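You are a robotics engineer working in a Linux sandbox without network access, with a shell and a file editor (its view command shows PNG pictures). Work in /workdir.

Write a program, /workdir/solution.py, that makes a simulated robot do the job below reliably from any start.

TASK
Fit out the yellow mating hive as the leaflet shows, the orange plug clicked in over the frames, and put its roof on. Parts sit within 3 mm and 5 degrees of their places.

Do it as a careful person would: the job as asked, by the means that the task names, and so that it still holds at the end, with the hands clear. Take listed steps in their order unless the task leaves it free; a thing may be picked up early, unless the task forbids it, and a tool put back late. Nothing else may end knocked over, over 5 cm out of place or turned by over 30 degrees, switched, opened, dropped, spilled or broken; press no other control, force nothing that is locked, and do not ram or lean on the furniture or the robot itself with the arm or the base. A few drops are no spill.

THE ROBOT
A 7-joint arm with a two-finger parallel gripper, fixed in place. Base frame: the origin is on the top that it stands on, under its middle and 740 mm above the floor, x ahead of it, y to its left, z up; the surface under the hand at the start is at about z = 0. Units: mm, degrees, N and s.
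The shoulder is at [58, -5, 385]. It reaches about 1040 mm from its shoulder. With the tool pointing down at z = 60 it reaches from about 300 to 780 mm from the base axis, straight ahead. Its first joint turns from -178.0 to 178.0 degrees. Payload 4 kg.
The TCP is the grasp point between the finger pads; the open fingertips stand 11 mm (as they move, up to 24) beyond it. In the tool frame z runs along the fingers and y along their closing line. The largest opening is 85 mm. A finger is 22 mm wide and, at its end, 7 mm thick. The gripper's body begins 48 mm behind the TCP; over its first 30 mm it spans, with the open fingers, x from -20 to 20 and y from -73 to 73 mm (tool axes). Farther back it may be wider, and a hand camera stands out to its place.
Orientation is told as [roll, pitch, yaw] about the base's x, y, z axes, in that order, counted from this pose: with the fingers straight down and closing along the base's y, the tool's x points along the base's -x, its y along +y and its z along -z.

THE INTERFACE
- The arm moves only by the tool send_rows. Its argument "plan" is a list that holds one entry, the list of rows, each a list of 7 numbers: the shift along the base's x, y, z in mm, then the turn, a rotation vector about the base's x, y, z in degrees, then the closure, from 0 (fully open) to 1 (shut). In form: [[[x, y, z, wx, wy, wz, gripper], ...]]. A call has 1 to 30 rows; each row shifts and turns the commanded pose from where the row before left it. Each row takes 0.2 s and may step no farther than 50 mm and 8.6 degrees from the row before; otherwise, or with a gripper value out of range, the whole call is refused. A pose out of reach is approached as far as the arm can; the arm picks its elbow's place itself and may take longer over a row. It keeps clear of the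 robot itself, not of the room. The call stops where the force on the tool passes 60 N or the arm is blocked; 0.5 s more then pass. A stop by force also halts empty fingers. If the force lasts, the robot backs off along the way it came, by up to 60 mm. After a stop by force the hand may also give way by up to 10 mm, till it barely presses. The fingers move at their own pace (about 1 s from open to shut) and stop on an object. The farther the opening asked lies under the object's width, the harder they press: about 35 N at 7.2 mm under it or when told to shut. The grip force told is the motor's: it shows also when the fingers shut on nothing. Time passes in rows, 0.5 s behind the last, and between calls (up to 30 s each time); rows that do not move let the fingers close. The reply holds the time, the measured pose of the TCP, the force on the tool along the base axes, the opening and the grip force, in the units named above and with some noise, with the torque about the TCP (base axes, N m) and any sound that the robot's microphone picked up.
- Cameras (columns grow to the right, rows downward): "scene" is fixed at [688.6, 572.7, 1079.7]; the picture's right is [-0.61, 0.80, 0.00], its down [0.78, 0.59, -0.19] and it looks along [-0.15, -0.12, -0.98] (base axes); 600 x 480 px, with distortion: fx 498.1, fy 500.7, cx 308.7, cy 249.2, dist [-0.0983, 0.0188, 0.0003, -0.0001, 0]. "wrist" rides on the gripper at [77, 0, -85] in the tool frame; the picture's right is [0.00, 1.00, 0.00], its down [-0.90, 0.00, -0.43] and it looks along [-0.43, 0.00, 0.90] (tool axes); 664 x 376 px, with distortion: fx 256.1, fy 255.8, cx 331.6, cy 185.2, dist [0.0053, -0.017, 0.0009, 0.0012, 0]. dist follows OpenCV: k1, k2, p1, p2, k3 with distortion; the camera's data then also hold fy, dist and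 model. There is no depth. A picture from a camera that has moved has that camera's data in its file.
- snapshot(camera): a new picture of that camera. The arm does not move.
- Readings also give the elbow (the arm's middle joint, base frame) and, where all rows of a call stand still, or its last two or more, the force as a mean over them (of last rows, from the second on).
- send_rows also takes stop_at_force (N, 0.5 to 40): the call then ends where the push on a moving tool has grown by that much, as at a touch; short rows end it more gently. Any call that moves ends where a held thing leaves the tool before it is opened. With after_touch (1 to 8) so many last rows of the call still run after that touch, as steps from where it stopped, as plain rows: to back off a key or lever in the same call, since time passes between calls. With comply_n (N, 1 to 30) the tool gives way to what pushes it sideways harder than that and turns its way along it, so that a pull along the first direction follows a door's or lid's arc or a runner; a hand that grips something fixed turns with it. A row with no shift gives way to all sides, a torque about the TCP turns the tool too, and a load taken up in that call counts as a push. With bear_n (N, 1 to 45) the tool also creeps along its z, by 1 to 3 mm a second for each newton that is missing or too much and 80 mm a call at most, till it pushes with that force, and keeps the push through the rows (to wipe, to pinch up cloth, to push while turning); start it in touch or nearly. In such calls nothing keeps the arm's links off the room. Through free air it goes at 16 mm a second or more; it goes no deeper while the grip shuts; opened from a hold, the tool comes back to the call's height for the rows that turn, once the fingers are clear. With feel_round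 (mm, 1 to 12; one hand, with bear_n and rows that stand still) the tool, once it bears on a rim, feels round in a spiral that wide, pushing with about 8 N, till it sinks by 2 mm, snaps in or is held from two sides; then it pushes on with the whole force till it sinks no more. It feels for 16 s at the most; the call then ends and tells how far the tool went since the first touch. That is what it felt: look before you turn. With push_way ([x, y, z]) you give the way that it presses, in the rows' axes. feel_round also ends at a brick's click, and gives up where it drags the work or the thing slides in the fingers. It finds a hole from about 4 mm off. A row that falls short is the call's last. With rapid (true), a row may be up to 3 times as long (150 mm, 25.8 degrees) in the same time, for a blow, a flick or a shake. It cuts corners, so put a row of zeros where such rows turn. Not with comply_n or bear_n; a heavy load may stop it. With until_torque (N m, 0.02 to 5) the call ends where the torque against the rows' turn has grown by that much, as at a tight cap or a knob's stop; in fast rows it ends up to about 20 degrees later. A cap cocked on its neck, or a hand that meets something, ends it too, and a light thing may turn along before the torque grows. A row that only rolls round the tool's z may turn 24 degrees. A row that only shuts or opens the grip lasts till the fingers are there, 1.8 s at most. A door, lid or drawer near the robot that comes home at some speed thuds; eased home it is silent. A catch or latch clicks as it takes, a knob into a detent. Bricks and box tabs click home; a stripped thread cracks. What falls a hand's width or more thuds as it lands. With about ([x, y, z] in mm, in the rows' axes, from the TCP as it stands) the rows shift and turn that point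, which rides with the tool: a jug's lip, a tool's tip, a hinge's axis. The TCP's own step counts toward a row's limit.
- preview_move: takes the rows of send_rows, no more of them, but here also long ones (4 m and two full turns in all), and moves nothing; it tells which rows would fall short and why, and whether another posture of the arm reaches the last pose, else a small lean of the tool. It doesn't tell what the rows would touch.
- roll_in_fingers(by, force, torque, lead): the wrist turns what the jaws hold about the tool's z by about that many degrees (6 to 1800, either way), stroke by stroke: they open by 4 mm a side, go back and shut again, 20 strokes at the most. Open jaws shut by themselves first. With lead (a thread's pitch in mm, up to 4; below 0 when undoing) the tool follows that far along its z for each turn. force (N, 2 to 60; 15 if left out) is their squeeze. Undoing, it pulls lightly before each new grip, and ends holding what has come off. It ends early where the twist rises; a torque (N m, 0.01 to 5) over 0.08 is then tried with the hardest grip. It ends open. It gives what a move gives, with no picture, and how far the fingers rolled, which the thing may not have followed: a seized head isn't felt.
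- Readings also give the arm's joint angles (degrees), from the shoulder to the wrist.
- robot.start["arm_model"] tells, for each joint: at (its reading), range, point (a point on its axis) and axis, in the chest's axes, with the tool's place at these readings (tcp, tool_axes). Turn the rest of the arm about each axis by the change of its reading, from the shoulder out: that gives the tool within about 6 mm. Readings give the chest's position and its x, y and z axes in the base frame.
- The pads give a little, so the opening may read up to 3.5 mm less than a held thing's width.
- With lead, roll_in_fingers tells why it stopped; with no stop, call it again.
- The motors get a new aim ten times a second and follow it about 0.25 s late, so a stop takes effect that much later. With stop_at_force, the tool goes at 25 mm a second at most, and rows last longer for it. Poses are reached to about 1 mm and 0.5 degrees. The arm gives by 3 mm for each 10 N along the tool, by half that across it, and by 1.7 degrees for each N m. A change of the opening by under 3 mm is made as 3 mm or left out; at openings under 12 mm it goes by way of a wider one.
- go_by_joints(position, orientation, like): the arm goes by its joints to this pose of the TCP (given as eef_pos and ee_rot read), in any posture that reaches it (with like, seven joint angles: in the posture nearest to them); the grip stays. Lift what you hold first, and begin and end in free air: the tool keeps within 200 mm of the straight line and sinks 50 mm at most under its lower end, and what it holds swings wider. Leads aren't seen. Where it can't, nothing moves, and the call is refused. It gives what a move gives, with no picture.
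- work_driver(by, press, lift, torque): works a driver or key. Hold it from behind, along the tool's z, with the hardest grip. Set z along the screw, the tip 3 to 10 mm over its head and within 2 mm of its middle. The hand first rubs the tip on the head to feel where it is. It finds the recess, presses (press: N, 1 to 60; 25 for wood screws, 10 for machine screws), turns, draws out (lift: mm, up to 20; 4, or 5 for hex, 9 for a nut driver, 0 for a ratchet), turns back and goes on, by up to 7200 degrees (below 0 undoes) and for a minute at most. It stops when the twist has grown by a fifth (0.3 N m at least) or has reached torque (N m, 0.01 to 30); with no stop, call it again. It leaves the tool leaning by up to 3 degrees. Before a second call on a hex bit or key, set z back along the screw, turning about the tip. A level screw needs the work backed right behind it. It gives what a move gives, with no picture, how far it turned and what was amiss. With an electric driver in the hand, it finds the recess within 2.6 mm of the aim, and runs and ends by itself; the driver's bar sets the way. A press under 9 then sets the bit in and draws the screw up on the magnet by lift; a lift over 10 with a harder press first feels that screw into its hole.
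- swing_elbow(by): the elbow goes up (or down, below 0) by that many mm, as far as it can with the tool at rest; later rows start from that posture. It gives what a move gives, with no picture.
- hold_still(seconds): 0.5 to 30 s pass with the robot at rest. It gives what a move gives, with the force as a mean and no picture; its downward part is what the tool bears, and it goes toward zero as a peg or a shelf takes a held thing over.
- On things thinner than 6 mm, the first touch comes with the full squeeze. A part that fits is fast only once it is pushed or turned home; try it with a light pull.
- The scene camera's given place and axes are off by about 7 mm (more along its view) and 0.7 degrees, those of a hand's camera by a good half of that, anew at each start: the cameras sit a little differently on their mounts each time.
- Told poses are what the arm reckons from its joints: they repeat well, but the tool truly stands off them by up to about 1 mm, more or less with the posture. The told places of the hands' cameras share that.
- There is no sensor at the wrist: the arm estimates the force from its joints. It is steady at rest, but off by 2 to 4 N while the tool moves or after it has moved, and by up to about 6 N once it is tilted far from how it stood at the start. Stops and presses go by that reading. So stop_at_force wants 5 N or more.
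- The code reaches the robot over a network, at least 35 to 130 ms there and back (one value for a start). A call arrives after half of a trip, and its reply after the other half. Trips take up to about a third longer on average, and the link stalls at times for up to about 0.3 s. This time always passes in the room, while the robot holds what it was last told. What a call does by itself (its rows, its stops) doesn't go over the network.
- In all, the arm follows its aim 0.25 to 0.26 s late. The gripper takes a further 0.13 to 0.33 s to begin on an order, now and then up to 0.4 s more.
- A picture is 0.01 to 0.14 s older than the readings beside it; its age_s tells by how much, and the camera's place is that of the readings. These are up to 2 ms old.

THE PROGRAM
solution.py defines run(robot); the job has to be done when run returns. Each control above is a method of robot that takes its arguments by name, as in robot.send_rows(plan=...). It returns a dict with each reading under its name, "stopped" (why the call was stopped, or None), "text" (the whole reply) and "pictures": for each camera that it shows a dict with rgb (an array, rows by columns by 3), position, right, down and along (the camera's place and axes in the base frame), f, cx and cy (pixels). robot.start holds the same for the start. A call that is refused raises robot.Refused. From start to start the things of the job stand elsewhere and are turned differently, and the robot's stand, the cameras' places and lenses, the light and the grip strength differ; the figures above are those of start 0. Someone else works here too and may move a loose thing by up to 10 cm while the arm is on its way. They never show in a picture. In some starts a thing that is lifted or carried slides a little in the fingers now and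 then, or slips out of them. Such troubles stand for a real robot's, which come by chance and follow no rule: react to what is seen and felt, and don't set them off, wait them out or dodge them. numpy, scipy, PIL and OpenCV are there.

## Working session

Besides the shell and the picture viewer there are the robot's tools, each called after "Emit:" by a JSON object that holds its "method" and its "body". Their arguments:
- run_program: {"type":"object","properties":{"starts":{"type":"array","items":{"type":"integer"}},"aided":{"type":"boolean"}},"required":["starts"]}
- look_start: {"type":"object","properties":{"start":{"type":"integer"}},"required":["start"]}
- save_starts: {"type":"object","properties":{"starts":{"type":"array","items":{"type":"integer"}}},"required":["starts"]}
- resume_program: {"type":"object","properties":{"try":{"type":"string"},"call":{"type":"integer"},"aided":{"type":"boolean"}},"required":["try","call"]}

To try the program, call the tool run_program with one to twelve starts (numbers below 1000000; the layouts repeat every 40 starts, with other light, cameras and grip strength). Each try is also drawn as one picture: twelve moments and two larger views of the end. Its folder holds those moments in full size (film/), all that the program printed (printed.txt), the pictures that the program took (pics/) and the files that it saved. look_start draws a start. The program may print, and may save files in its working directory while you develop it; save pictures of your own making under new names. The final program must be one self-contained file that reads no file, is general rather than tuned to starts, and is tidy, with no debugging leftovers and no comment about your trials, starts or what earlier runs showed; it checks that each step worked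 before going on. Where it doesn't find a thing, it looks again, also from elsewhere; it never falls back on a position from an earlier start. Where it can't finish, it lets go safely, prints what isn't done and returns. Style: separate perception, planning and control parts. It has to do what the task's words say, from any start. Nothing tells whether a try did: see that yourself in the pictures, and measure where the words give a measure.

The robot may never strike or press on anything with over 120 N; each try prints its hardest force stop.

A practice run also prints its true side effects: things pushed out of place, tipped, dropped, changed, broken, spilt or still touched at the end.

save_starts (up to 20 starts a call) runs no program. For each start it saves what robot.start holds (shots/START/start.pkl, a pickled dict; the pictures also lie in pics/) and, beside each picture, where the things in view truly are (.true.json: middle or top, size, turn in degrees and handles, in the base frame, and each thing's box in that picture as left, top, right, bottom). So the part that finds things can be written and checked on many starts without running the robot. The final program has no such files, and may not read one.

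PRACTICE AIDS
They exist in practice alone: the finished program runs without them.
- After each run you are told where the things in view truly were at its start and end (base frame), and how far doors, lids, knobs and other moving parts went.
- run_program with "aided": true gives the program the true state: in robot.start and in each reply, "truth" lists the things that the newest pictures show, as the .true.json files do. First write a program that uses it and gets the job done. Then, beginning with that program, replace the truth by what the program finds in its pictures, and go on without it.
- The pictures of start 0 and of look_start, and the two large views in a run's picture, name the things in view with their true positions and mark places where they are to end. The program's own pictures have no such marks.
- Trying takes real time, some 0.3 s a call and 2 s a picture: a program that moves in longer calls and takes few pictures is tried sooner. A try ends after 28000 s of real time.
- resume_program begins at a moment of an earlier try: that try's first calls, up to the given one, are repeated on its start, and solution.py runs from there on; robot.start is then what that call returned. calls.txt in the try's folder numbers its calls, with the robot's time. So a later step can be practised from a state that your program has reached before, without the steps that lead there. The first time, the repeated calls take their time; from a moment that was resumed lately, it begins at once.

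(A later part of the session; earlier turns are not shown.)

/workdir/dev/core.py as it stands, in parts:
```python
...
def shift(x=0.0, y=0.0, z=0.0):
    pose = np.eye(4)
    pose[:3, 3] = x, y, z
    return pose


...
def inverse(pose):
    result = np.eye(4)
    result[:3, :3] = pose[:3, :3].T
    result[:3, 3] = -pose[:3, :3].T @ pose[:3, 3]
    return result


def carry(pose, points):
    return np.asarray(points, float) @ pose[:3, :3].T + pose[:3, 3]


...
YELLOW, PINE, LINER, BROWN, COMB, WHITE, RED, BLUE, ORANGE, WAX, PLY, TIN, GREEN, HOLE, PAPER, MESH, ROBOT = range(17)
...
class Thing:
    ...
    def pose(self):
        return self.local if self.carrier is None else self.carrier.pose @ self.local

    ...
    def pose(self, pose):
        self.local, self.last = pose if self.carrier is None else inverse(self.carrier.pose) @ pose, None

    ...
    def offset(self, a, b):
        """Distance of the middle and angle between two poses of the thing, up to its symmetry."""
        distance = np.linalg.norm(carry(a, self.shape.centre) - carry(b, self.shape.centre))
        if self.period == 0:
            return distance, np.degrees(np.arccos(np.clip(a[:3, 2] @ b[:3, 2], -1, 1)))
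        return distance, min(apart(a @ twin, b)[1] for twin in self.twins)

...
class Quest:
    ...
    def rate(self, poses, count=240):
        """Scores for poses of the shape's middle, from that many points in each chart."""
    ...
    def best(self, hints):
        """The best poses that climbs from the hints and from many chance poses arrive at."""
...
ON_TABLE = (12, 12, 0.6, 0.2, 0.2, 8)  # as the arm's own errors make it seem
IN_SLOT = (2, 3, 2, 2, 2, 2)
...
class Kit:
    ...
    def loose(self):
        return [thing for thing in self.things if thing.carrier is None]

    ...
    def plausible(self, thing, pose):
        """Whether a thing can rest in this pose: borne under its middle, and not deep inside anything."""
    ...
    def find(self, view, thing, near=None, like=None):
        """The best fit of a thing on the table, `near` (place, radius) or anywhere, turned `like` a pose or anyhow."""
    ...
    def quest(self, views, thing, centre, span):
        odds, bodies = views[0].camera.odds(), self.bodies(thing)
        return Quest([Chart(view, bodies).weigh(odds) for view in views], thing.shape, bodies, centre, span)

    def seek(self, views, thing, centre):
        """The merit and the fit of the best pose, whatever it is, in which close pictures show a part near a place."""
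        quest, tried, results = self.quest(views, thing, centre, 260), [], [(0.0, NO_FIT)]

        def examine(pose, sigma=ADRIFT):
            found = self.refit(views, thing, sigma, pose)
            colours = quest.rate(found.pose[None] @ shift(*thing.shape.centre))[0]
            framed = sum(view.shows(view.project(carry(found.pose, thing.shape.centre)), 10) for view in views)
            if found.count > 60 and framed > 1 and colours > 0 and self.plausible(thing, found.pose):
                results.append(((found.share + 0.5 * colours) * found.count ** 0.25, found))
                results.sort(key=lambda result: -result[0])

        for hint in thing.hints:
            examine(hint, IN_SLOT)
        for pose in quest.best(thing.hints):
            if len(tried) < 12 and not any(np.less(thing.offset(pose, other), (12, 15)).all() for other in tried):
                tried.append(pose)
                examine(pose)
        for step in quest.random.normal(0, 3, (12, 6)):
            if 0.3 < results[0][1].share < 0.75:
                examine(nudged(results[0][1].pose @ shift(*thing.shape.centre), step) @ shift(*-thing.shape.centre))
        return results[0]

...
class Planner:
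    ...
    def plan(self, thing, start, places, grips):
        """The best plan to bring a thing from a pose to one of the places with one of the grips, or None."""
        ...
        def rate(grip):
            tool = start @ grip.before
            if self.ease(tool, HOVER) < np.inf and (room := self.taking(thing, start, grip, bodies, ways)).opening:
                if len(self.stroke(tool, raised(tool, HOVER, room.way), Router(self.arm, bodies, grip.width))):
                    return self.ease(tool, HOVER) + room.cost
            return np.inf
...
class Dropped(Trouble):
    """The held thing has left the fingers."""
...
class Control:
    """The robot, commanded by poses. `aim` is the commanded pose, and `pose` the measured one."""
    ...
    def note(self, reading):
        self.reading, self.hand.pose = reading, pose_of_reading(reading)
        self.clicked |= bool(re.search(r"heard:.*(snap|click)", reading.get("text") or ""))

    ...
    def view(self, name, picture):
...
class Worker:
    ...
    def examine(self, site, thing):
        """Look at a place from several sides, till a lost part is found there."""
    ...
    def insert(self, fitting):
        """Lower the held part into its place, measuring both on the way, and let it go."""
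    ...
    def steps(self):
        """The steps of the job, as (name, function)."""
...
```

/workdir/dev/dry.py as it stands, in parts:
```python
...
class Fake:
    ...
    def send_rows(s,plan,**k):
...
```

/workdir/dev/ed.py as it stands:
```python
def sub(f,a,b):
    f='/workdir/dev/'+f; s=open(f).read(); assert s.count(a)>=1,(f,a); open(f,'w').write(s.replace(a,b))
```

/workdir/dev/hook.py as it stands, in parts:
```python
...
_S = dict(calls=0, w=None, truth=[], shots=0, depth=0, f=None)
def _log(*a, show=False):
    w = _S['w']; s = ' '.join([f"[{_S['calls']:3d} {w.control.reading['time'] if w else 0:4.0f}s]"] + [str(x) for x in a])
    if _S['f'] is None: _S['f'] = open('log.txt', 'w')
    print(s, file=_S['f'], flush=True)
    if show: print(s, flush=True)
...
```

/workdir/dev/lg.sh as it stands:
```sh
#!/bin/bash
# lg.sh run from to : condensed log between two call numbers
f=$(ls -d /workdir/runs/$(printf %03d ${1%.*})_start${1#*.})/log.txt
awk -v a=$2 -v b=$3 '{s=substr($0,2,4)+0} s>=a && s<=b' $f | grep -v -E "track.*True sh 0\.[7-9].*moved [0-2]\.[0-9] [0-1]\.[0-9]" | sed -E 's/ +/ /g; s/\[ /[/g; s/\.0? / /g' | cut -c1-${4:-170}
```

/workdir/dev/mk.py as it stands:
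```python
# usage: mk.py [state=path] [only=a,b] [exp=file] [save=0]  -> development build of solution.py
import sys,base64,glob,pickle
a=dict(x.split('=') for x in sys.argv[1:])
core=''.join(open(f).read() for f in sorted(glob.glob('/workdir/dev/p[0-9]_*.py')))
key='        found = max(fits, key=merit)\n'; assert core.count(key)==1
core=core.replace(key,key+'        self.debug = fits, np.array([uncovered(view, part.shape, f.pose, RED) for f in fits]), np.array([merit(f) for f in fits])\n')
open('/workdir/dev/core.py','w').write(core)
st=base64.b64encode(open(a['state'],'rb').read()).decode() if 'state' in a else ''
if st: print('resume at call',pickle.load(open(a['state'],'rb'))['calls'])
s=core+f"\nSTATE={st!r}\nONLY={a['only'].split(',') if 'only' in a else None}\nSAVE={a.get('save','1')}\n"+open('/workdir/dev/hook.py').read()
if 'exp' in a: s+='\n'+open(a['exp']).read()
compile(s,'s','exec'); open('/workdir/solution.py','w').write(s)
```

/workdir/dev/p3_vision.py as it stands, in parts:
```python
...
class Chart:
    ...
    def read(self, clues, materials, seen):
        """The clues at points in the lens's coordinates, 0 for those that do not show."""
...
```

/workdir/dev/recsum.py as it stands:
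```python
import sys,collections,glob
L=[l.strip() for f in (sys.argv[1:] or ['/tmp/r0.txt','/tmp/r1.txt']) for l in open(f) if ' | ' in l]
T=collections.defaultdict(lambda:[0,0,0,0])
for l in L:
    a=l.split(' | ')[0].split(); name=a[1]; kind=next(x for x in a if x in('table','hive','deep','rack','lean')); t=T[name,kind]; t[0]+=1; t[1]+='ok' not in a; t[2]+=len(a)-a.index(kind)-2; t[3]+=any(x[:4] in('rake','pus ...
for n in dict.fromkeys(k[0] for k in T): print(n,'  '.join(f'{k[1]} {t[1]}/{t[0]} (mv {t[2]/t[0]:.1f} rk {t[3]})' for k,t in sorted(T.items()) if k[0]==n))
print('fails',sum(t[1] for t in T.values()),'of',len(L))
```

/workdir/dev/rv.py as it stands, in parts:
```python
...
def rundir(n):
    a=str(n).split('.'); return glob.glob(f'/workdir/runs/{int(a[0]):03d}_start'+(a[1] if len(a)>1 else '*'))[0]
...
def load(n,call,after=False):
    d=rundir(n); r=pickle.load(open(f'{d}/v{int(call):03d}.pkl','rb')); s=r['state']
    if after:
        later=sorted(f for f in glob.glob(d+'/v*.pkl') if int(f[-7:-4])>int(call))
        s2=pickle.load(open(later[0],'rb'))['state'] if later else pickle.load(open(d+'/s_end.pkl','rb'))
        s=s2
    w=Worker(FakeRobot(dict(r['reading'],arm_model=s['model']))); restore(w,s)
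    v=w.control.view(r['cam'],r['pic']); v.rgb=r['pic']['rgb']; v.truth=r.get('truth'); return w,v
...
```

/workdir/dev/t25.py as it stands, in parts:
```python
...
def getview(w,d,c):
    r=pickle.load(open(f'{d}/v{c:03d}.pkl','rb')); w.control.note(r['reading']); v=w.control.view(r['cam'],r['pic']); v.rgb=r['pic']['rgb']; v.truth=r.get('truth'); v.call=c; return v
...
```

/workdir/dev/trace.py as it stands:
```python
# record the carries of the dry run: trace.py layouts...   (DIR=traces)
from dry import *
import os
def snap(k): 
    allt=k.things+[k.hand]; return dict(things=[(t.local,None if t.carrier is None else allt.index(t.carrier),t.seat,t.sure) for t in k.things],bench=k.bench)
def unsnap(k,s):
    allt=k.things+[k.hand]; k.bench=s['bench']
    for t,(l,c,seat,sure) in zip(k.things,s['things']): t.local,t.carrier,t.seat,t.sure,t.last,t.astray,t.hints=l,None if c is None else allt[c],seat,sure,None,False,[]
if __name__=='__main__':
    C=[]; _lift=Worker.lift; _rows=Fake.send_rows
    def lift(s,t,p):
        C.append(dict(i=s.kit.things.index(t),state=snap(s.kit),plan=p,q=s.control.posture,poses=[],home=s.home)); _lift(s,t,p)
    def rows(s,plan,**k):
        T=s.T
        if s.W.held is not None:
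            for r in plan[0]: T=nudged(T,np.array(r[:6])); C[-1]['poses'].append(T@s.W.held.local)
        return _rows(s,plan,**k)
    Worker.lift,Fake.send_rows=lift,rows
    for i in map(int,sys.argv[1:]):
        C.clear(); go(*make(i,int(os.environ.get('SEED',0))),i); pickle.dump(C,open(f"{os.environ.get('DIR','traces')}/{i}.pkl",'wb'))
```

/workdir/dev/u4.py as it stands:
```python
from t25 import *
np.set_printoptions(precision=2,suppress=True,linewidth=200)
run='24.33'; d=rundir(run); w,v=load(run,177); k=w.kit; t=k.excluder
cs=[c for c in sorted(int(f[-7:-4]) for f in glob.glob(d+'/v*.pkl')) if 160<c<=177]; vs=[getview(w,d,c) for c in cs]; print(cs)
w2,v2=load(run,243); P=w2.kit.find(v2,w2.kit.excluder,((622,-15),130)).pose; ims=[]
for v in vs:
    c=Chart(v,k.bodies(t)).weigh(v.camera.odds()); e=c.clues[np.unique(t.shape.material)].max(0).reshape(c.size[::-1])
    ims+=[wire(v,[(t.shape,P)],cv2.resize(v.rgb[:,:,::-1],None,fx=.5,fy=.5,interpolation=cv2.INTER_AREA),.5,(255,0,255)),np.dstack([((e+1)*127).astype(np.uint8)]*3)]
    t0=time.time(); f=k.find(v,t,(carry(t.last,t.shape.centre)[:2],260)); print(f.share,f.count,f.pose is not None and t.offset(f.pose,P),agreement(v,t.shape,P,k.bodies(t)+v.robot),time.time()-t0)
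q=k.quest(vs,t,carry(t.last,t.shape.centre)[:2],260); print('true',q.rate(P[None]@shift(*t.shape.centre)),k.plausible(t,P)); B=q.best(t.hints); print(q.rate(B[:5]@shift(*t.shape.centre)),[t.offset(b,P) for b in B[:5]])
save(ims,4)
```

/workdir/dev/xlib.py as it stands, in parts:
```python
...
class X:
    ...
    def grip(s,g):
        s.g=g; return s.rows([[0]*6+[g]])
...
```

View /workdir/view/a.png

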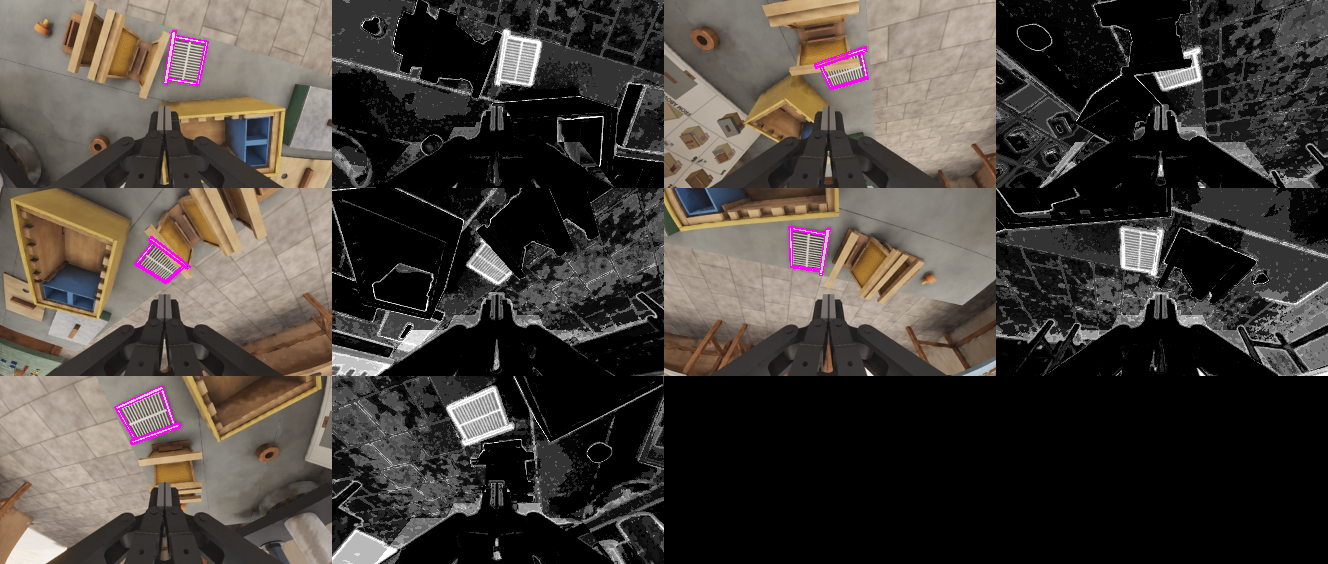

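```bash
cd /workdir/dev; sed -n 1,75p p3_vision.py
```

```text
# =============================================================================
# Perception: pictures, outlines of the models in them, search and fitting
# =============================================================================

WRIST_MOUNT = shift(76.9, 0.0, -84.1) @ turn(-19.99, -19.95, 88.38)
SWELL = 0.6  # px by which blur and bevels may move a whole silhouette in or out

# Per material: hue and its spread (degrees), least and most saturation, least and most brightness.
# Brightness counts from the table's for coloured materials, and from that of the surroundings for grey ones.
COLOURS = {
    YELLOW: (46, 8, 0.34, 1.0, 0.4, 9), PINE: (36, 9, 0.18, 0.48, 0.6, 9), LINER: (29, 8, 0.26, 0.62, 0.15, 1.6),
    BROWN: (23, 7, 0.22, 0.62, 0.2, 1.6), COMB: (39, 11, 0.42, 1.0, 0.2, 9), WHITE: (0, 999, 0.0, 0.16, 1.1, 9),
    RED: (0, 12, 0.27, 1.0, 0.3, 9), BLUE: (215, 14, 0.33, 1.0, 0.1, 9), ORANGE: (25, 8, 0.5, 1.0, 0.7, 9),
    WAX: (41, 9, 0.33, 0.8, 0.7, 9), PLY: (39, 10, 0.15, 0.44, 0.98, 9), TIN: (0, 999, 0.0, 0.2, 1.04, 9),
    GREEN: (150, 35, 0.1, 1.0, 0.0, 0.8), HOLE: (0, 999, 0.0, 1.0, 0.0, 0.85), PAPER: (0, 999, 0.0, 0.15, 1.1, 9),
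}

# Shades are counted in steps of redness, blueness, brightness (as logarithms) and grain.
SHADES, SHADE_STEP, SHADE_ZERO = (36, 30, 12, 5), np.array([0.04, 0.08, 0.22, 0.077]), np.array([14, 20, 12, 0])


def ramp(value, width):
    return np.clip(0.5 + value / width, 0, 1)


def lookup(image, uv, interpolation=cv2.INTER_LINEAR):
    """Image values at an array of pixel positions with at least two leading axes."""
    flat = uv.reshape(len(uv), -1, 2).astype(np.float32)
    values = cv2.remap(image, flat, None, interpolation, borderMode=cv2.BORDER_REPLICATE)
    return values.reshape(uv.shape[:-1] + image.shape[2:])


def likeness_to(material, hue, saturation, brightness):
    """How well colours suit a material, from 0 to 1."""
    own, spread, pale, vivid, dark, bright = COLOURS[material]
    return (ramp(spread - np.abs((hue - own + 180) % 360 - 180), 8) * ramp(saturation - pale + 0.1 * (pale == 0), 0.1)
            * ramp(vivid - saturation + 0.1 * (vivid == 1), 0.1) * ramp(brightness - dark, 0.2)
            * ramp(bright - brightness, 0.3)).astype(np.float32)


class Camera:
    """What is known of the error in a camera's told pose, and of the colours that it gives the materials."""

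    def __init__(self, sigma):
        self.sigma, self.greys = np.array(sigma, float), []
        self.palette = np.zeros((len(MATERIALS) + 1,) + SHADES, np.float32)
        self.reset()

    def reset(self):
        self.error, self.correction, self.calibrated = np.zeros(6), np.eye(4), False

    def correct(self):
        self.correction = shift(*self.error[:3]) @ turn(*self.error[3:])

    @property
    def grey(self):
        """The colour of the table."""
        return np.median(self.greys, axis=0) if self.greys else np.full(3, 0.45)

    def balanced(self, rgb):
        """Hue, saturation and brightness of an image, less the camera's cast; the table's brightness is 1."""
        gain = (self.grey.mean() / self.grey * [0.97, 1.0, 1.02]) ** 0.7
        hue, saturation, value = cv2.split(cv2.cvtColor((rgb * gain).astype(np.float32), cv2.COLOR_RGB2HSV))
        return hue, saturation, value / np.float32(self.grey.max())

    def odds(self):
        """Log frequencies of each material's shades: loose ones for a part in new light, and strict ones."""
        counts = self.palette / (self.palette.sum((1, 2, 3, 4), keepdims=True) + 1e-9)
        near, far = (gaussian_filter(counts, spread, mode="nearest").reshape(len(counts), -1)
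                     for spread in ((0, 0.7, 0.7, 1.3, 0.6), (0, 1.8, 1.5, 3.5, 0.8)))
        red, blue, green, _ = ((np.indices(SHADES).reshape(4, -1).T + 0.5 - SHADE_ZERO) * SHADE_STEP).T
        colours = self.balanced(np.maximum(np.exp(np.dstack([red + green, green, blue + green])) - 0.02, 0))
        loose = 0.3 * near + 0.3 * far
        for material in set(COLOURS) - {WHITE, TIN, PAPER, HOLE}:
```

```bash
cd /workdir/dev; export OMP_NUM_THREADS=1; sed -n 75,82p p3_vision.py; cat >> u4.py <<'E'
for c in q.charts:
    pts=carry(P,[(x,y,z) for x in (1,) for y in np.arange(-45,46,3) for z in np.arange(-80,-14,3)]); seen=c.lens@np.c_[pts,np.ones(len(pts))].T
    print([c.read(c.clues,m,seen).mean().round(2) for m in (WHITE,MESH)],pts[:,2].mean())
print(c.view.camera.palette[[WHITE,MESH]].sum((1,2,3,4)))
E
python u4.py | tail -6
```

```text
        for material in set(COLOURS) - {WHITE, TIN, PAPER, HOLE}:
            likeness = likeness_to(material, *colours)[0]
            loose[material] += 0.4 * likeness / likeness.sum()
        return np.log(loose + 1e-5), np.log(0.9 * near + 0.1 * far + 2e-5)


class View:
    """One picture. `robot` lists the robot's bodies as (shape, pose); `tool` is given for the wrist camera."""
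[np.float32(0.44), np.float32(-1.0)] 1.9192150481224122
[np.float32(0.27), np.float32(-0.64)] 1.9192150481224122
[np.float32(0.33), np.float32(-0.92)] 1.9192150481224122
[np.float32(0.34), np.float32(-1.0)] 1.9192150481224122
[np.float32(0.4), np.float32(-1.0)] 1.9192150481224122
[33.03  0.  ]
```

```bash
cd /workdir/dev; export OMP_NUM_THREADS=1; cat > /tmp/e.py <<'E'
import sys,re; sys.path.insert(0,'/workdir/dev')
from ed import sub
sub('p3_vision.py','''        loose = 0.3 * near + 0.3 * far
''','''        loose = 0.3 * near + 0.3 * far
        loose[MESH] += loose[WHITE]
''')
sub('p4_kit.py','''            if found.count > 60 and framed > 1 and colours > 0 and self.plausible(thing, found.pose):
''','''            if found.count > 60 and framed > 1 and (colours > 0 or found.share > 0.8) \\
                    and self.plausible(thing, found.pose):
''')
sub('p4_kit.py','''        for hint in thing.hints:
            examine(hint, IN_SLOT)
''','''        for hint in thing.hints:
            examine(hint, IN_SLOT)
        for view in views[-3:]:
            if (lying := self.find(view, thing, (centre, 260))).share > 0.6:
                examine(lying.pose, ON_TABLE)
''')
E
python /tmp/e.py; cp core.py /tmp/core_keep.py; python mk.py; cat > u5.py <<'E'
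from t25 import *
np.set_printoptions(precision=2,suppress=True,linewidth=200)
run='24.33'; d=rundir(run); w,v=load(run,170); k=w.kit; t=k.excluder
vs=[getview(w,d,c) for c in (164,167,170)]; t0=time.time()
m,f=k.seek(vs,t,carry(t.last,t.shape.centre)[:2]); print(m,f.share,f.count,carry(f.pose,t.shape.centre),time.time()-t0)
q=k.quest(vs,t,carry(t.last,t.shape.centre)[:2],260); print('true',q.rate(f.pose[None]@shift(*t.shape.centre))); B=q.best(t.hints); print(q.rate(B[:3]@shift(*t.shape.centre)),[t.offset(b,f.pose) for b in B[:3]])
E
python u5.py; cat /tmp/a.txt /tmp/b.txt | cut -c1-220
```

```text
4.008798310019823 0.7567715020036452 406.0 [622.35 -15.79   5.09] 8.561639308929443
true [0.27]
[0.3  0.3  0.29] [(np.float64(17.88279154773461), np.float64(5.465542930248622)), (np.float64(8.51233634636385), np.float64(3.860649780920094)), (np.float64(20.345149310982833), np.float64(18.8350423022381))]
0 [36s]  |gate stage 5s
2 [40s]  |gate stage 3s |crown board stage 18s
1 [47s]  |plug stage 27s
3 [33s]  |gate stage 10s
```

```bash
cd /workdir/dev; cat > drops.py <<'E'
# practice: let go of each part once, somewhere on its way
DROP=dict(names=None,low=5,high=26,seed=0,times=1)
_send,_lift=Control.send,Worker.lift
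_D=dict(left=None,done=collections.Counter(),rng=None)
def _lift2(self,thing,plan):
    if _D['rng'] is None: _D['rng']=np.random.default_rng([DROP['seed'],int(abs(self.kit.hive.pose[0,3]))])
    want=(DROP['names'] is None or thing.name in DROP['names']) and _D['done'][thing.name]<DROP['times'] and not thing.astray
    _D['left']=int(_D['rng'].integers(DROP['low'],DROP['high'])) if want else None
    _lift(self,thing,plan)
def _send2(self,steps,**k):
    w=_S['w']
    if w.held is None or _D['left'] is None or k or not np.any(steps): return _send(self,steps,**k)
    if _D['left']>=len(steps): _D['left']-=len(steps); return _send(self,steps,**k)
    n=_D['left']; _D['left']=None; _D['done'][w.held.name]+=1; wide=float(np.clip(1-(w.plan.grip.width+9)/85,0,1))
    rows=[[float(x) for x in s]+[self.closure if i<n-1 else wide] for i,s in enumerate(steps[:n+2])]
    self.note(self.robot.send_rows(plan=[rows])); self.note(self.robot.send_rows(plan=[[[0]*6+[wide]]*3])); self.note(self.robot.send_rows(plan=[[[0]*6+[self.closure]]])); self.aim=self.pose
    _log('PRACTICE DROP',w.held.name,'in hive',carry(inverse(w.kit.hive.pose),w.held.centre),'width',self.opening,show=True)
    if self.opening<max(w.plan.grip.width-5,1): raise Dropped('practice drop')
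    raise Dropped('practice drop (still held?)')
Control.send,Worker.lift=_send2,_lift2
E
sleep 560; cat /tmp/a.txt /tmp/b.txt | sort -n | cut -c1-220
```

```text
(no output)
```

```bash
sleep 20; cat /tmp/trace2.txt | cut -c1-220; cat /tmp/a.txt /tmp/b.txt | tail -3; ps aux | grep "python" | grep -v grep | awk '{print $11,$12,$13,$14}'
```

```text
0 [36s]  |gate stage 5s
1 [47s]  |plug stage 27s
2 [40s]  |gate stage 3s |crown board stage 18s
3 [33s]  |gate stage 10s
4 [36s]  |gate stage 9s |plug stage 15s
5 [26s] 
6 [21s]  |gate stage 8s
7 [16s] 
8 [18s] 
9 [38s]  |gate swing* swing* swing* swing* 5s |plug stage 20s
10 [41s]  |plug stage 28s
11 [30s]  |plug stage 14s
12 [40s]  |gate stage 7s |plug stage 22s
13 [40s]  |gate stage 6s |plug stage 23s
14 [42s]  |gate stage 5s |plug stage 23s
15 [47s]  |gate stage 11s |crown board stage 6s |plug LIMIT[ 57.  17. -24. 104.   8.  60. 175.]travel.travel.feel. stage 17s
16 [22s] 
17 [60s]  |gate shunt stage 34s |frame 4 shunt 14s
18 [36s]  |gate stage 5s |crown board stage 8s |plug stage 11s
19 [26s]  |gate stage 11s
20 [37s]  |gate stage 6s |plug stage 16s
21 [13s] 
22 [24s]  |gate stage 5s
23 [31s]  |gate stage 7s |plug stage 11s
24 [14s] 
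25 [21s]  |gate stage 4s |crown board stage 4s
26 [15s] 
27 [27s]  |gate stage 6s |plug stage 11s
28 [13s]  |gate unknown
29 [39s]  |gate stage 6s |plug stage 21s
30 [42s]  |gate stage 5s |crown board stage 7s |plug stage 19s
31 [43s]  |gate shunt stage 30s
32 [32s]  |gate stage 5s |plug stage 14s
33 [44s]  |gate stage 4s |plug stage LIMIT[ -31.   47.  -93.  121. -131.  -87.  176.]travel.travel.feel. 28s
34 [40s]  |gate stage 5s |plug stage 24s
35 [37s]  |gate stage 7s |crown board stage 8s |plug stage 12s
36 [28s]  |plug stage 11s
37 [16s] 
38 [79s]  |gate shunt stage LIMIT[ 77.  47. -63. 111.  50.  71. 175.]travel.travel.feel. 54s |plug stage 12s
39 [22s]  |gate stage 9s
5 22
7 22
9 24
```

```bash
cd /workdir/dev; export OMP_NUM_THREADS=1; DIR=tr2 python paths.py $(seq 0 9) && echo ok
```

```text
ok
```

View /workdir/view/a.png

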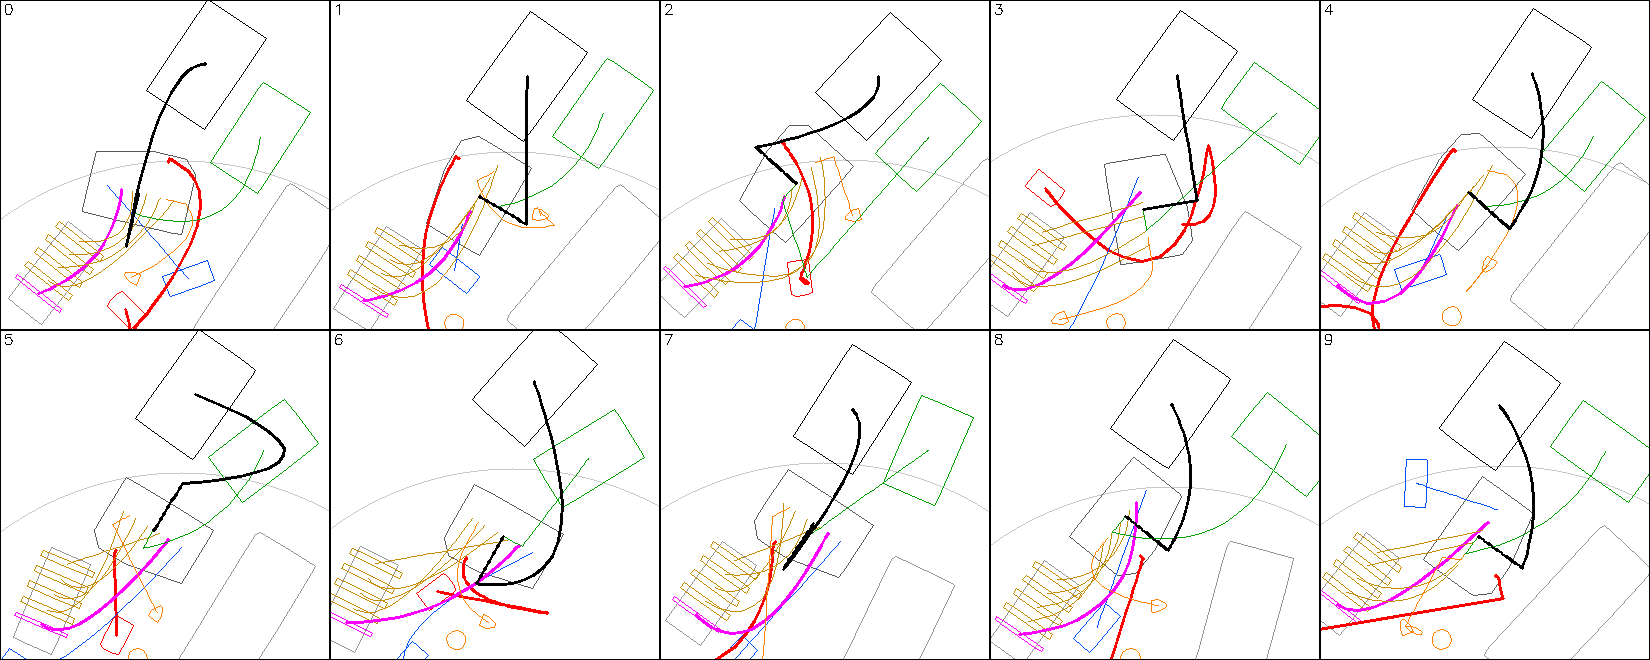

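```bash
cd /workdir/dev; export OMP_NUM_THREADS=1; python mk.py exp=drops.py; (while pgrep -f gen.py >/dev/null; do sleep 5; done; DIR=tr2 STEP=2 python rec.py 0 > /tmp/r0.txt 2>&1) > /dev/null 2>&1 &
```

```text
(no output)
```

Emit:
{"method": "run_program", "body": {"starts": [13], "aided": true}}

```text
start 13: the program ran to its end; ended at 1997 s after 1208 calls; force stops 0; side effects: none; picture: runs/025_start13/film.png
truly, at the start (base frame, mm): yellow mating hive middle [430.0, 441.0, 57.0], turned 92.0 degrees; little comb frame middle [253.0, 552.0, 51.0], turned -171.0 degrees; little comb frame middle [214.0, 546.0, 51.0], turned -171.0 degrees; little comb frame middle [174.0, 540.0, 51.0], turned -171.0 degrees; little comb frame middle [135.0, 534.0, 51.0], turned -171.0 degrees; white queen excluder middle [97.0, 528.0, 55.0], turned -171.0 degrees; red entrance gate middle [11.0, 586.0, 3.0], turned 107.0 degrees; blue bee feeder middle [247.0, 396.0, 45.0], turned 98.0 degrees; plywood crown board middle [829.0, 208.0, 12.0], turned 87.0 degrees; tin hive roof middle [755.0, 484.0, 31.0], turned -175.0 degrees; orange cell plug middle [471.0, 238.0, 14.0], turned 97.0 degrees; hive leaflet middle [505.0, 62.0, 133.0], turned -175.0 degrees
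truly, at the end (base frame, mm): yellow mating hive middle [431.0, 441.0, 57.0], turned 92.0 degrees; tin hive roof middle [415.0, 440.0, 133.0], turned -88.0 degrees; wooden plug rest middle [230.0, 295.0, 12.0], turned 180.0 degrees; slotted frame holder middle [158.0, 538.0, 15.0], turned -171.0 degrees; hive leaflet middle [499.0, 50.0, 133.0], turned -179.0 degrees
[ 41   78s] PRACTICE DROP gate in hive [160.8 397.4 118.2] width 0.0
[ 41   78s] TROUBLE practice drop
[ 44   80s]  > hunt gate
[151  244s] PRACTICE DROP feeder in hive [ 33.4 109.3 183.2] width 0.0
[151  244s] TROUBLE practice drop
[154  246s]  > hunt feeder
[163  257s]  > free feeder
[179  304s] TROUBLE it slipped out of the fingers
[182  306s]  > hunt feeder
[191  318s]  > hunt frame 2
[201  360s]  > free feeder
[325  562s] PRACTICE DROP excluder in hive [ 22.5  46.7 184.1] width 0.0
[325  562s] TROUBLE practice drop
[328  564s]  > hunt excluder
[391  693s] TROUBLE there is no free way
[396  700s] TROUBLE there is no free way
[414  730s]  > hunt excluder
[437  789s] TROUBLE it slipped out of the fingers
[440  790s]  > hunt excluder
[533  932s] TROUBLE the excluder does not go in
[571  997s] TROUBLE it slipped out of the fingers
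[574  998s]  > hunt excluder
[672 1157s] PRACTICE DROP frame 1 in hive [116.7 159.2 112.6] width 0.0
[672 1157s] TROUBLE practice drop
[675 1158s]  > hunt frame 1
[831 1373s] PRACTICE DROP frame 4 in hive [100.6 279.4 112.3] width 0.0
[831 1373s] TROUBLE practice drop
[834 1374s]  > hunt frame 4
[907 1489s] PRACTICE DROP crown board in hive [-237.9 -325.9  243.1] width 0.0
[907 1489s] TROUBLE practice drop
[910 1490s]  > hunt crown board
[979 1613s] PRACTICE DROP plug in hive [-204.5  -93.8   53. ] width 0.0
[979 1613s] TROUBLE practice drop
[982 1615s]  > hunt plug
[1150 1914s] PRACTICE DROP roof in hive [  32.9 -342.2  101.7] width 0.0
[1150 1914s] TROUBLE practice drop
[1153 1917s]  > hunt roof
[1207 1997s] END cpu 433 shots 193
```

```bash
cd /workdir/dev; ./lg.sh 25.13 40 680 190 | grep -v "track\|set_opening\|find\|gauge\|   !\|> pinch\|> examine\|> verify\|> doubt\|plan .* None" | head -120
```

```text
[41 78s] PRACTICE DROP gate in hive [160.8 397.4 118.2] width 0.0
[41 78s] TROUBLE practice drop
[44 80s] > hunt gate
[55 99s] seek gate sh 0.89 n 367 at [1.7 571.8 5.9] up [0.01, 0.94, 0.33] TRUE[-0.7 -0.8 0.1] (3.8s)
[55 99s] stage gate cost 12 w50 gc1.5 tw0 open 68/62 way [0 0 1.] tilt 19->14 entry 30 (2.7s)
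[68 124s] > lay_down 
[82 146s] > inspect gate
[87 152s] plan gate cost 8.4 w50 gc1.9 tw0 open 68/62 way [0 0 1.] tilt 41->28 entry 80 
[101 174s] > insert gate
[126 207s] == feeder cpu 31
[128 208s] plan feeder cost 1.9 w12 gc0.8 tw0 open 30/24 way [0 0 1.] tilt 5->5 entry 116 
[134 217s] plan feeder cost 1.9 w12 gc0.8 tw0 open 30/24 way [0 0 1.] tilt 5->5 entry 116 
[147 238s] > insert feeder
[149 240s] ! send_rows {} ['heard: thud'] F [0.0, -0.4, 0.0] z 233.2
[151 244s] PRACTICE DROP feeder in hive [33.4 109.3 183.2] width 0.0
[151 244s] TROUBLE practice drop
[154 246s] > hunt feeder
[163 257s] seek frame 2 sh 0.75 n 354 at [221.8 548.7 50.4] up [0.17, 0.01, 0.99] TRUE[-7.8 -2.7 0.6] (4.6s)
[163 257s] seek feeder sh 0.81 n 509 at [234.8 427.4 45.4] up [-0.0, -0.0, -1.0] TRUE[-0.8 -0.4 -0.4] (5.6s)
[163 257s] seek frame 2 sh 0.72 n 372 at [222.2 571.2 52.8] up [-0.27, -0.02, 0.96] TRUE[-8.2 -25.2 -1.8] (4.4s)
[163 257s] stage feeder None 
[163 257s] stage feeder None 
[163 257s] > free feeder
[163 257s] clear_away feeder cost 4.6 w50 gc0.6 tw0 open 68/62 way [0 0 1.] tilt 30->60 entry 30 
[166 283s] swing [-0.3 -0.1 -0.2 0.1 0 -0.2 0.1]
[166 286s] REFUSED go_by_joints it found no way there; nothing moved {'position': [229.0, 407.0, 360.0], 'like': [88.0, 18.0, 0.0, 102.0, 34.0, 62.0, 78.0], 'orientation': [-0.0, -30.0, 3.0]
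[167 286s] swing [-0.6 0.2 -1 -0 0.4 0.4 -0.6]
[179 303s] ! send_rows {} stopped in row 7: the held thing left the tool [] F [0.6, -0.6, -1.2] z 139.8
[179 304s] TROUBLE it slipped out of the fingers
[182 306s] > hunt feeder
[191 318s] seek frame 3 sh 0.62 n 461 at [177.2 542.2 51.8] up [-0.05, -0.03, 1.0] TRUE[-3.2 -2.2 -0.8] (6.3s)
[191 318s] seek feeder sh 0.90 n 413 at [234.4 432.4 45.3] up [-0.0, -0.01, -1.0] TRUE[-0.4 -0.4 -0.3] (5.7s)
[191 318s] seek frame 3 sh 0.63 n 463 at [177.6 541.6 51.5] up [-0.06, -0.01, 1.0] TRUE[-3.6 -1.6 -0.5] (7.2s)
[191 318s] seek frame 2 sh 0.57 n 408 at [207 545.6 51 ] up [0.17, -0.0, 0.99] TRUE[7 0.4 -0 ] (6.2s)
[191 318s] > hunt frame 2
[201 360s] seek frame 2 sh 0.73 n 475 at [213.7 546.6 50.9] up [0.01, -0.0, 1.0] TRUE[0.3 -0.6 0.1] (5.6s)
[201 360s] stage feeder None 
[201 360s] stage feeder None 
[201 360s] > free feeder
[201 360s] clear_away feeder cost 5.3 w50 gc0.6 tw0 open 55.0/62 way [0 0 1.] tilt 30->60 entry 30 
[215 388s] > lay_down 
[227 404s] > inspect feeder
[230 407s] stage feeder cost 6.9 w50 gc0.5 tw0 open 68/62 way [0 0 1.] tilt 70->20 entry 30 (17.4s)
[234 430s] swing [-0.4 0.6 -1.1 -0 0.8 -0.4 -1.1]
[247 449s] > lay_down 
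[257 462s] ! send_rows {'stop_at_force': 6} stopped in row 6: touch [] F [-0.4, -0.5, 1.4] z 80.8
[261 468s] > inspect feeder
[264 472s] plan feeder cost 2 w12 gc0.8 tw0 open 30/24 way [0 0 1.] tilt 5->5 entry 116 
[277 492s] > insert feeder
[303 528s] == excluder cpu 129
[305 530s] > inspect rack
[308 534s] plan excluder cost 3.5 w8 gc1.5 tw0 open 26/20 way [0 0 1.] tilt 0->0 entry 114 
[321 553s] > insert excluder
[325 562s] PRACTICE DROP excluder in hive [22.5 46.7 184.1] width 0.0
[325 562s] TROUBLE practice drop
[328 564s] > hunt excluder
[339 576s] seek excluder sh 0.91 n 391 at [242.1 389.8 2.9] up [-1.0, 0.01, 0.03] TRUE[-0.1 -0.8 0.1] (3.9s)
[339 576s] stage excluder cost 18.5 w10 gc2.9 tw0 open 28/22 way [0 0 1.] tilt 30->60 entry 30 (13.8s)
[342 599s] swing [-0.1 -0.4 0 0.3 -0.1 -0.3 0.2]
[355 619s] > lay_down 
[370 647s] > inspect excluder
[378 661s] plan excluder cost 8.5 w8 gc2.5 tw0 open 26/20 way [0 0 1.] tilt 68->15 entry 114 (3.2s)
[382 671s] swing [0.6 -0.9 1.7 0 -0.9 -0.6 1.2]
[389 685s] plan excluder cost 8.7 w8 gc2.5 tw0 open 26/20 way [0 0 1.] tilt 68->15 entry 114 (3.8s)
[391 693s] TROUBLE there is no free way
[394 694s] plan excluder cost 8.8 w8 gc2.5 tw0 open 26/20 way [0 0 1.] tilt 68->15 entry 114 (3.3s)
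[396 700s] TROUBLE there is no free way
[399 702s] plan excluder cost 11.7 w8 gc2.5 tw0 open 26/20 way [0 0 1.] tilt 68->15 entry 114 (4.0s)
[402 716s] feel off [0.2 -0.2 -2.7 0.1 -0.1 -0.1] slack 224 
[408 720s] > inspect excluder
[414 730s] > hunt excluder
[424 751s] seek excluder sh 0.75 n 554 at [151.2 220.8 60.4] up [-0.52, -0.85, 0.01] TRUE[-1.2 -0.8 -1.4] (15.1s)
[424 751s] stage excluder cost 14.1 w10 gc2.1 tw0 open 28/22 way [0 0 1.] tilt 28->60 entry 30 (8.2s)
[437 788s] ! send_rows {} stopped in row 5: the held thing left the tool [] F [0.2, -0.1, -1.5] z 169.1
[437 789s] TROUBLE it slipped out of the fingers
[440 790s] > hunt excluder
[449 805s] seek excluder sh 0.78 n 499 at [146.5 210.9 55.5] up [0.42, 0.9, 0.12] TRUE[-1.5 0.1 2.5] (11.4s)
[449 805s] stage excluder cost 13.9 w10 gc2.3 tw0 open 28/22 way [0 0 1.] tilt 26->50 entry 30 (12.4s)
[462 847s] > lay_down 
[474 862s] > inspect excluder
[478 866s] plan excluder cost 7.9 w8 gc2.5 tw0 open 26/20 way [0 0 1.] tilt 68->15 entry 114 (2.7s)
[492 889s] > insert excluder
[504 902s] ! send_rows {'stop_at_force': 8} stopped in row 9: touch [] F [0.8, 0.3, 0.5] z 209.2
[512 910s] ! send_rows {'stop_at_force': 8} stopped in row 7: touch [] F [-0.3, -0.3, -0.2] z 198.0
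[519 918s] ! send_rows {'stop_at_force': 8} stopped in row 4: touch [] F [-0.5, -0.1, 1.8] z 200.3
[526 924s] ! send_rows {'stop_at_force': 8} stopped in row 5: touch [] F [-2.7, 0.1, 1.8] z 199.5
[527 927s] feel off [2.7 -0.9 0.4 0 -0.2 0 ] slack 154 
[533 932s] TROUBLE the excluder does not go in
[534 934s] > lay_down 
[544 947s] ! send_rows {'stop_at_force': 6} stopped in row 4: touch [] F [0.4, -0.1, 2.5] z 104.7
[549 955s] > inspect excluder
[552 960s] plan excluder cost 8.1 w8 gc2.5 tw0 open 26/20 way [0 0 1.] tilt 68->15 entry 114 (2.7s)
[555 967s] swing [-0.7 0.3 -1.3 0 0.6 -0.1 -0.6]
[556 972s] swing [0.3 -0.2 0.6 -0.1 -0.2 0.4 0.4]
[569 994s] > insert excluder
[571 995s] ! send_rows {} stopped in row 5: the held thing left the tool ['heard: thud, thud'] F [0.5, 0.6, 0.7] z 255.9
[571 997s] TROUBLE it slipped out of the fingers
[574 998s] > hunt excluder
[583 1010s] seek excluder sh 0.89 n 396 at [200.8 215.5 4.7] up [-1.0, 0.01, 0.03] TRUE[-0.8 0.5 -1.7] (6.0s)
[583 1010s] stage excluder cost 18.2 w10 gc2.6 tw0 open 28/22 way [0 0 1.] tilt 20->70 entry 30 (11.1s)
[596 1047s] > lay_down 
[606 1061s] ! send_rows {'stop_at_force': 6} stopped in row 6: touch [] F [2.3, -0.5, 3.2] z 137.4
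[610 1068s] > inspect excluder
[613 1071s] plan excluder cost 8.2 w8 gc2.5 tw0 open 26/20 way [0 0 1.] tilt 68->15 entry 114 (2.5s)
[628 1096s] > insert excluder
[653 1127s] == frame 1 cpu 271
[655 1128s] plan frame 1 cost 2.8 w14 gc0.9 tw0 open 32/19 way [0 0 1.] tilt 1->0 entry 105 
[672 1157s] PRACTICE DROP frame 1 in hive [116.7 159.2 112.6] width 0.0
[672 1157s] TROUBLE practice drop
[675 1158s] > hunt frame 1
```

View /workdir/runs/025_start13/film.png

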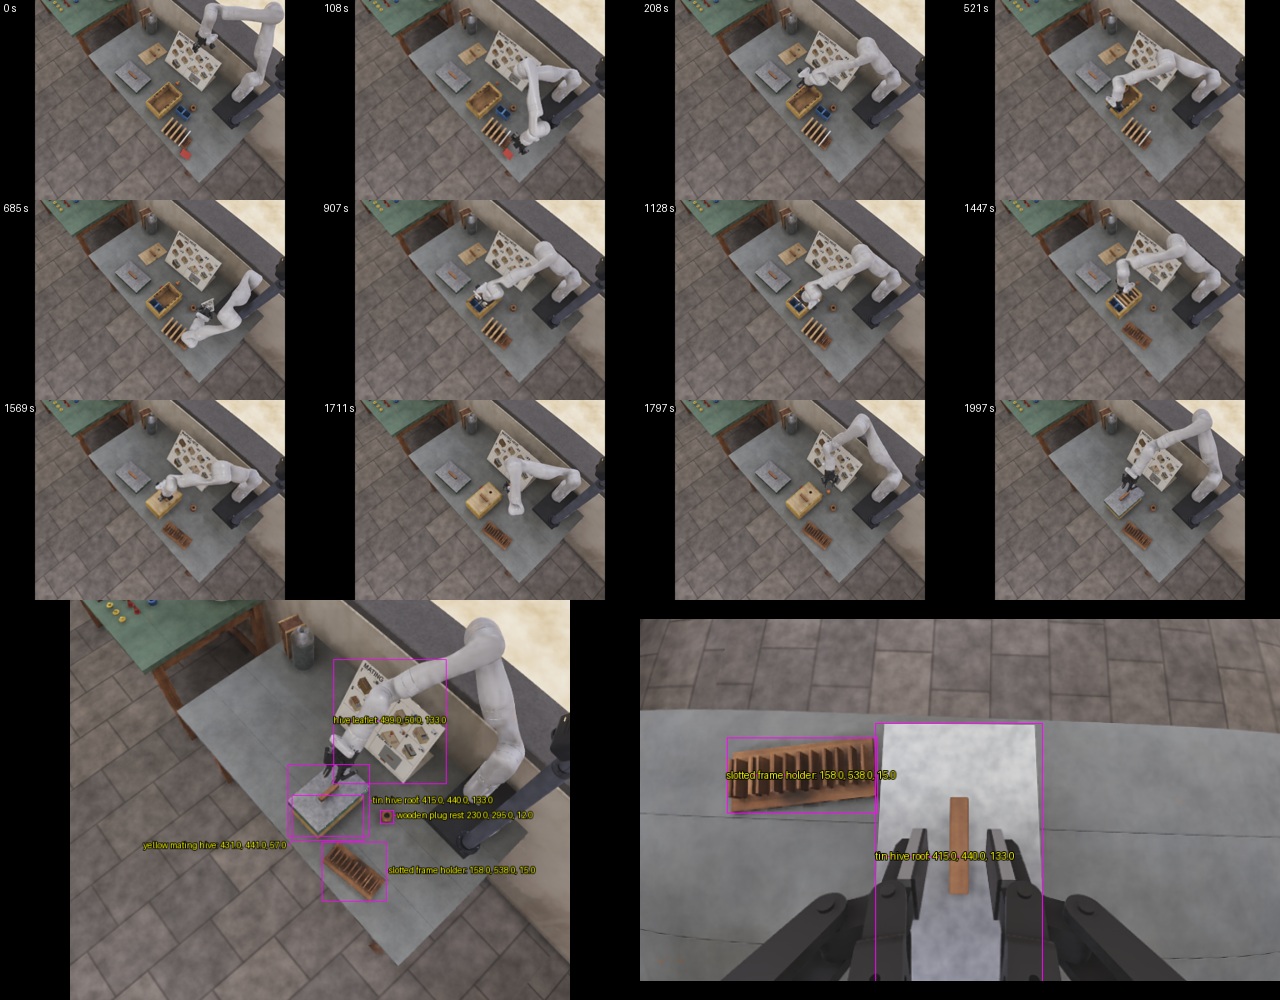

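```bash
cd /workdir/dev; ls; wc -l p[0-9]_*.py; pgrep -af python | head; python recsum.py /tmp/r0.txt; wc -l /tmp/r0.txt
```

```text
bak24
build.sh
cases
core.py
core_old.py
dims.py
drops.py
dry.py
e1.py
e2.py
e3.py
e4.py
e5.py
e6.py
ed.py
gen.py
hive1.pkl
hook.py
kin0.py
kin_test.py
kinds.py
lg.sh
lint.py
m1.py
m2.py
m3.py
m4.py
meas.py
mk.py
mont.py
old1
p1_geometry.py
p2_models.py
p3_vision.py
p4_kit.py
p5_planning.py
p6_control.py
p7_job.py
par.sh
paths.py
phys.py
r1.py
rec.py
recall.sh
recsum.py
rv.py
s1.pkl
sceneerr.pkl
show.py
t1.py
t10.py
t11.py
t12.py
t13.py
t14.py
t15.py
t16.py
t17.py
t18.py
t19.py
t2.py
t20.py
t21.py
t22.py
t23.py
t24.py
t25.py
t26.py
t27.py
t28.py
t29.py
t3.py
t30.py
t31.py
t32.py
t33.py
t34.py
t35.py
t36.py
t37.py
t38.py
t39.py
t4.py
t40.py
t5.py
t6.py
t7.py
t8.py
t9.py
tr2
trace.py
traces
tv.py
u1.py
u2.py
u3.py
u4.py
u5.py
xlib.py
   124 p1_geometry.py
   290 p2_models.py
   495 p3_vision.py
   400 p4_kit.py
   660 p5_planning.py
   140 p6_control.py
   552 p7_job.py
  2661 total
gate hive 0/1 (mv 1.0 rk 0)  lean 1/15 (mv 3.1 rk 6)  rack 0/1 (mv 2.0 rk 0)  table 0/46 (mv 1.6 rk 2)
feeder hive 0/8 (mv 1.6 rk 1)  lean 0/3 (mv 3.0 rk 1)  table 2/29 (mv 1.2 rk 2)
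excluder hive 0/26 (mv 1.8 rk 0)  lean 0/12 (mv 2.2 rk 0)  rack 0/28 (mv 1.8 rk 1)  table 0/13 (mv 2.4 rk 2)
frame deep 1/1 (mv 1.0 rk 0)  hive 0/55 (mv 1.5 rk 1)  lean 0/32 (mv 2.1 rk 4)  rack 0/51 (mv 1.7 rk 5)  table 0/21 (mv 1.8 rk 0)
crown hive 0/14 (mv 1.0 rk 0)  lean 3/9 (mv 3.0 rk 3)  table 0/23 (mv 1.2 rk 0)
plug hive 0/17 (mv 1.1 rk 0)  table 0/44 (mv 1.8 rk 3)
roof hive 0/7 (mv 1.0 rk 0)  lean 6/22 (mv 2.8 rk 6)  table 0/11 (mv 1.0 rk 0)
fails 13 of 489
489 /tmp/r0.txt
```

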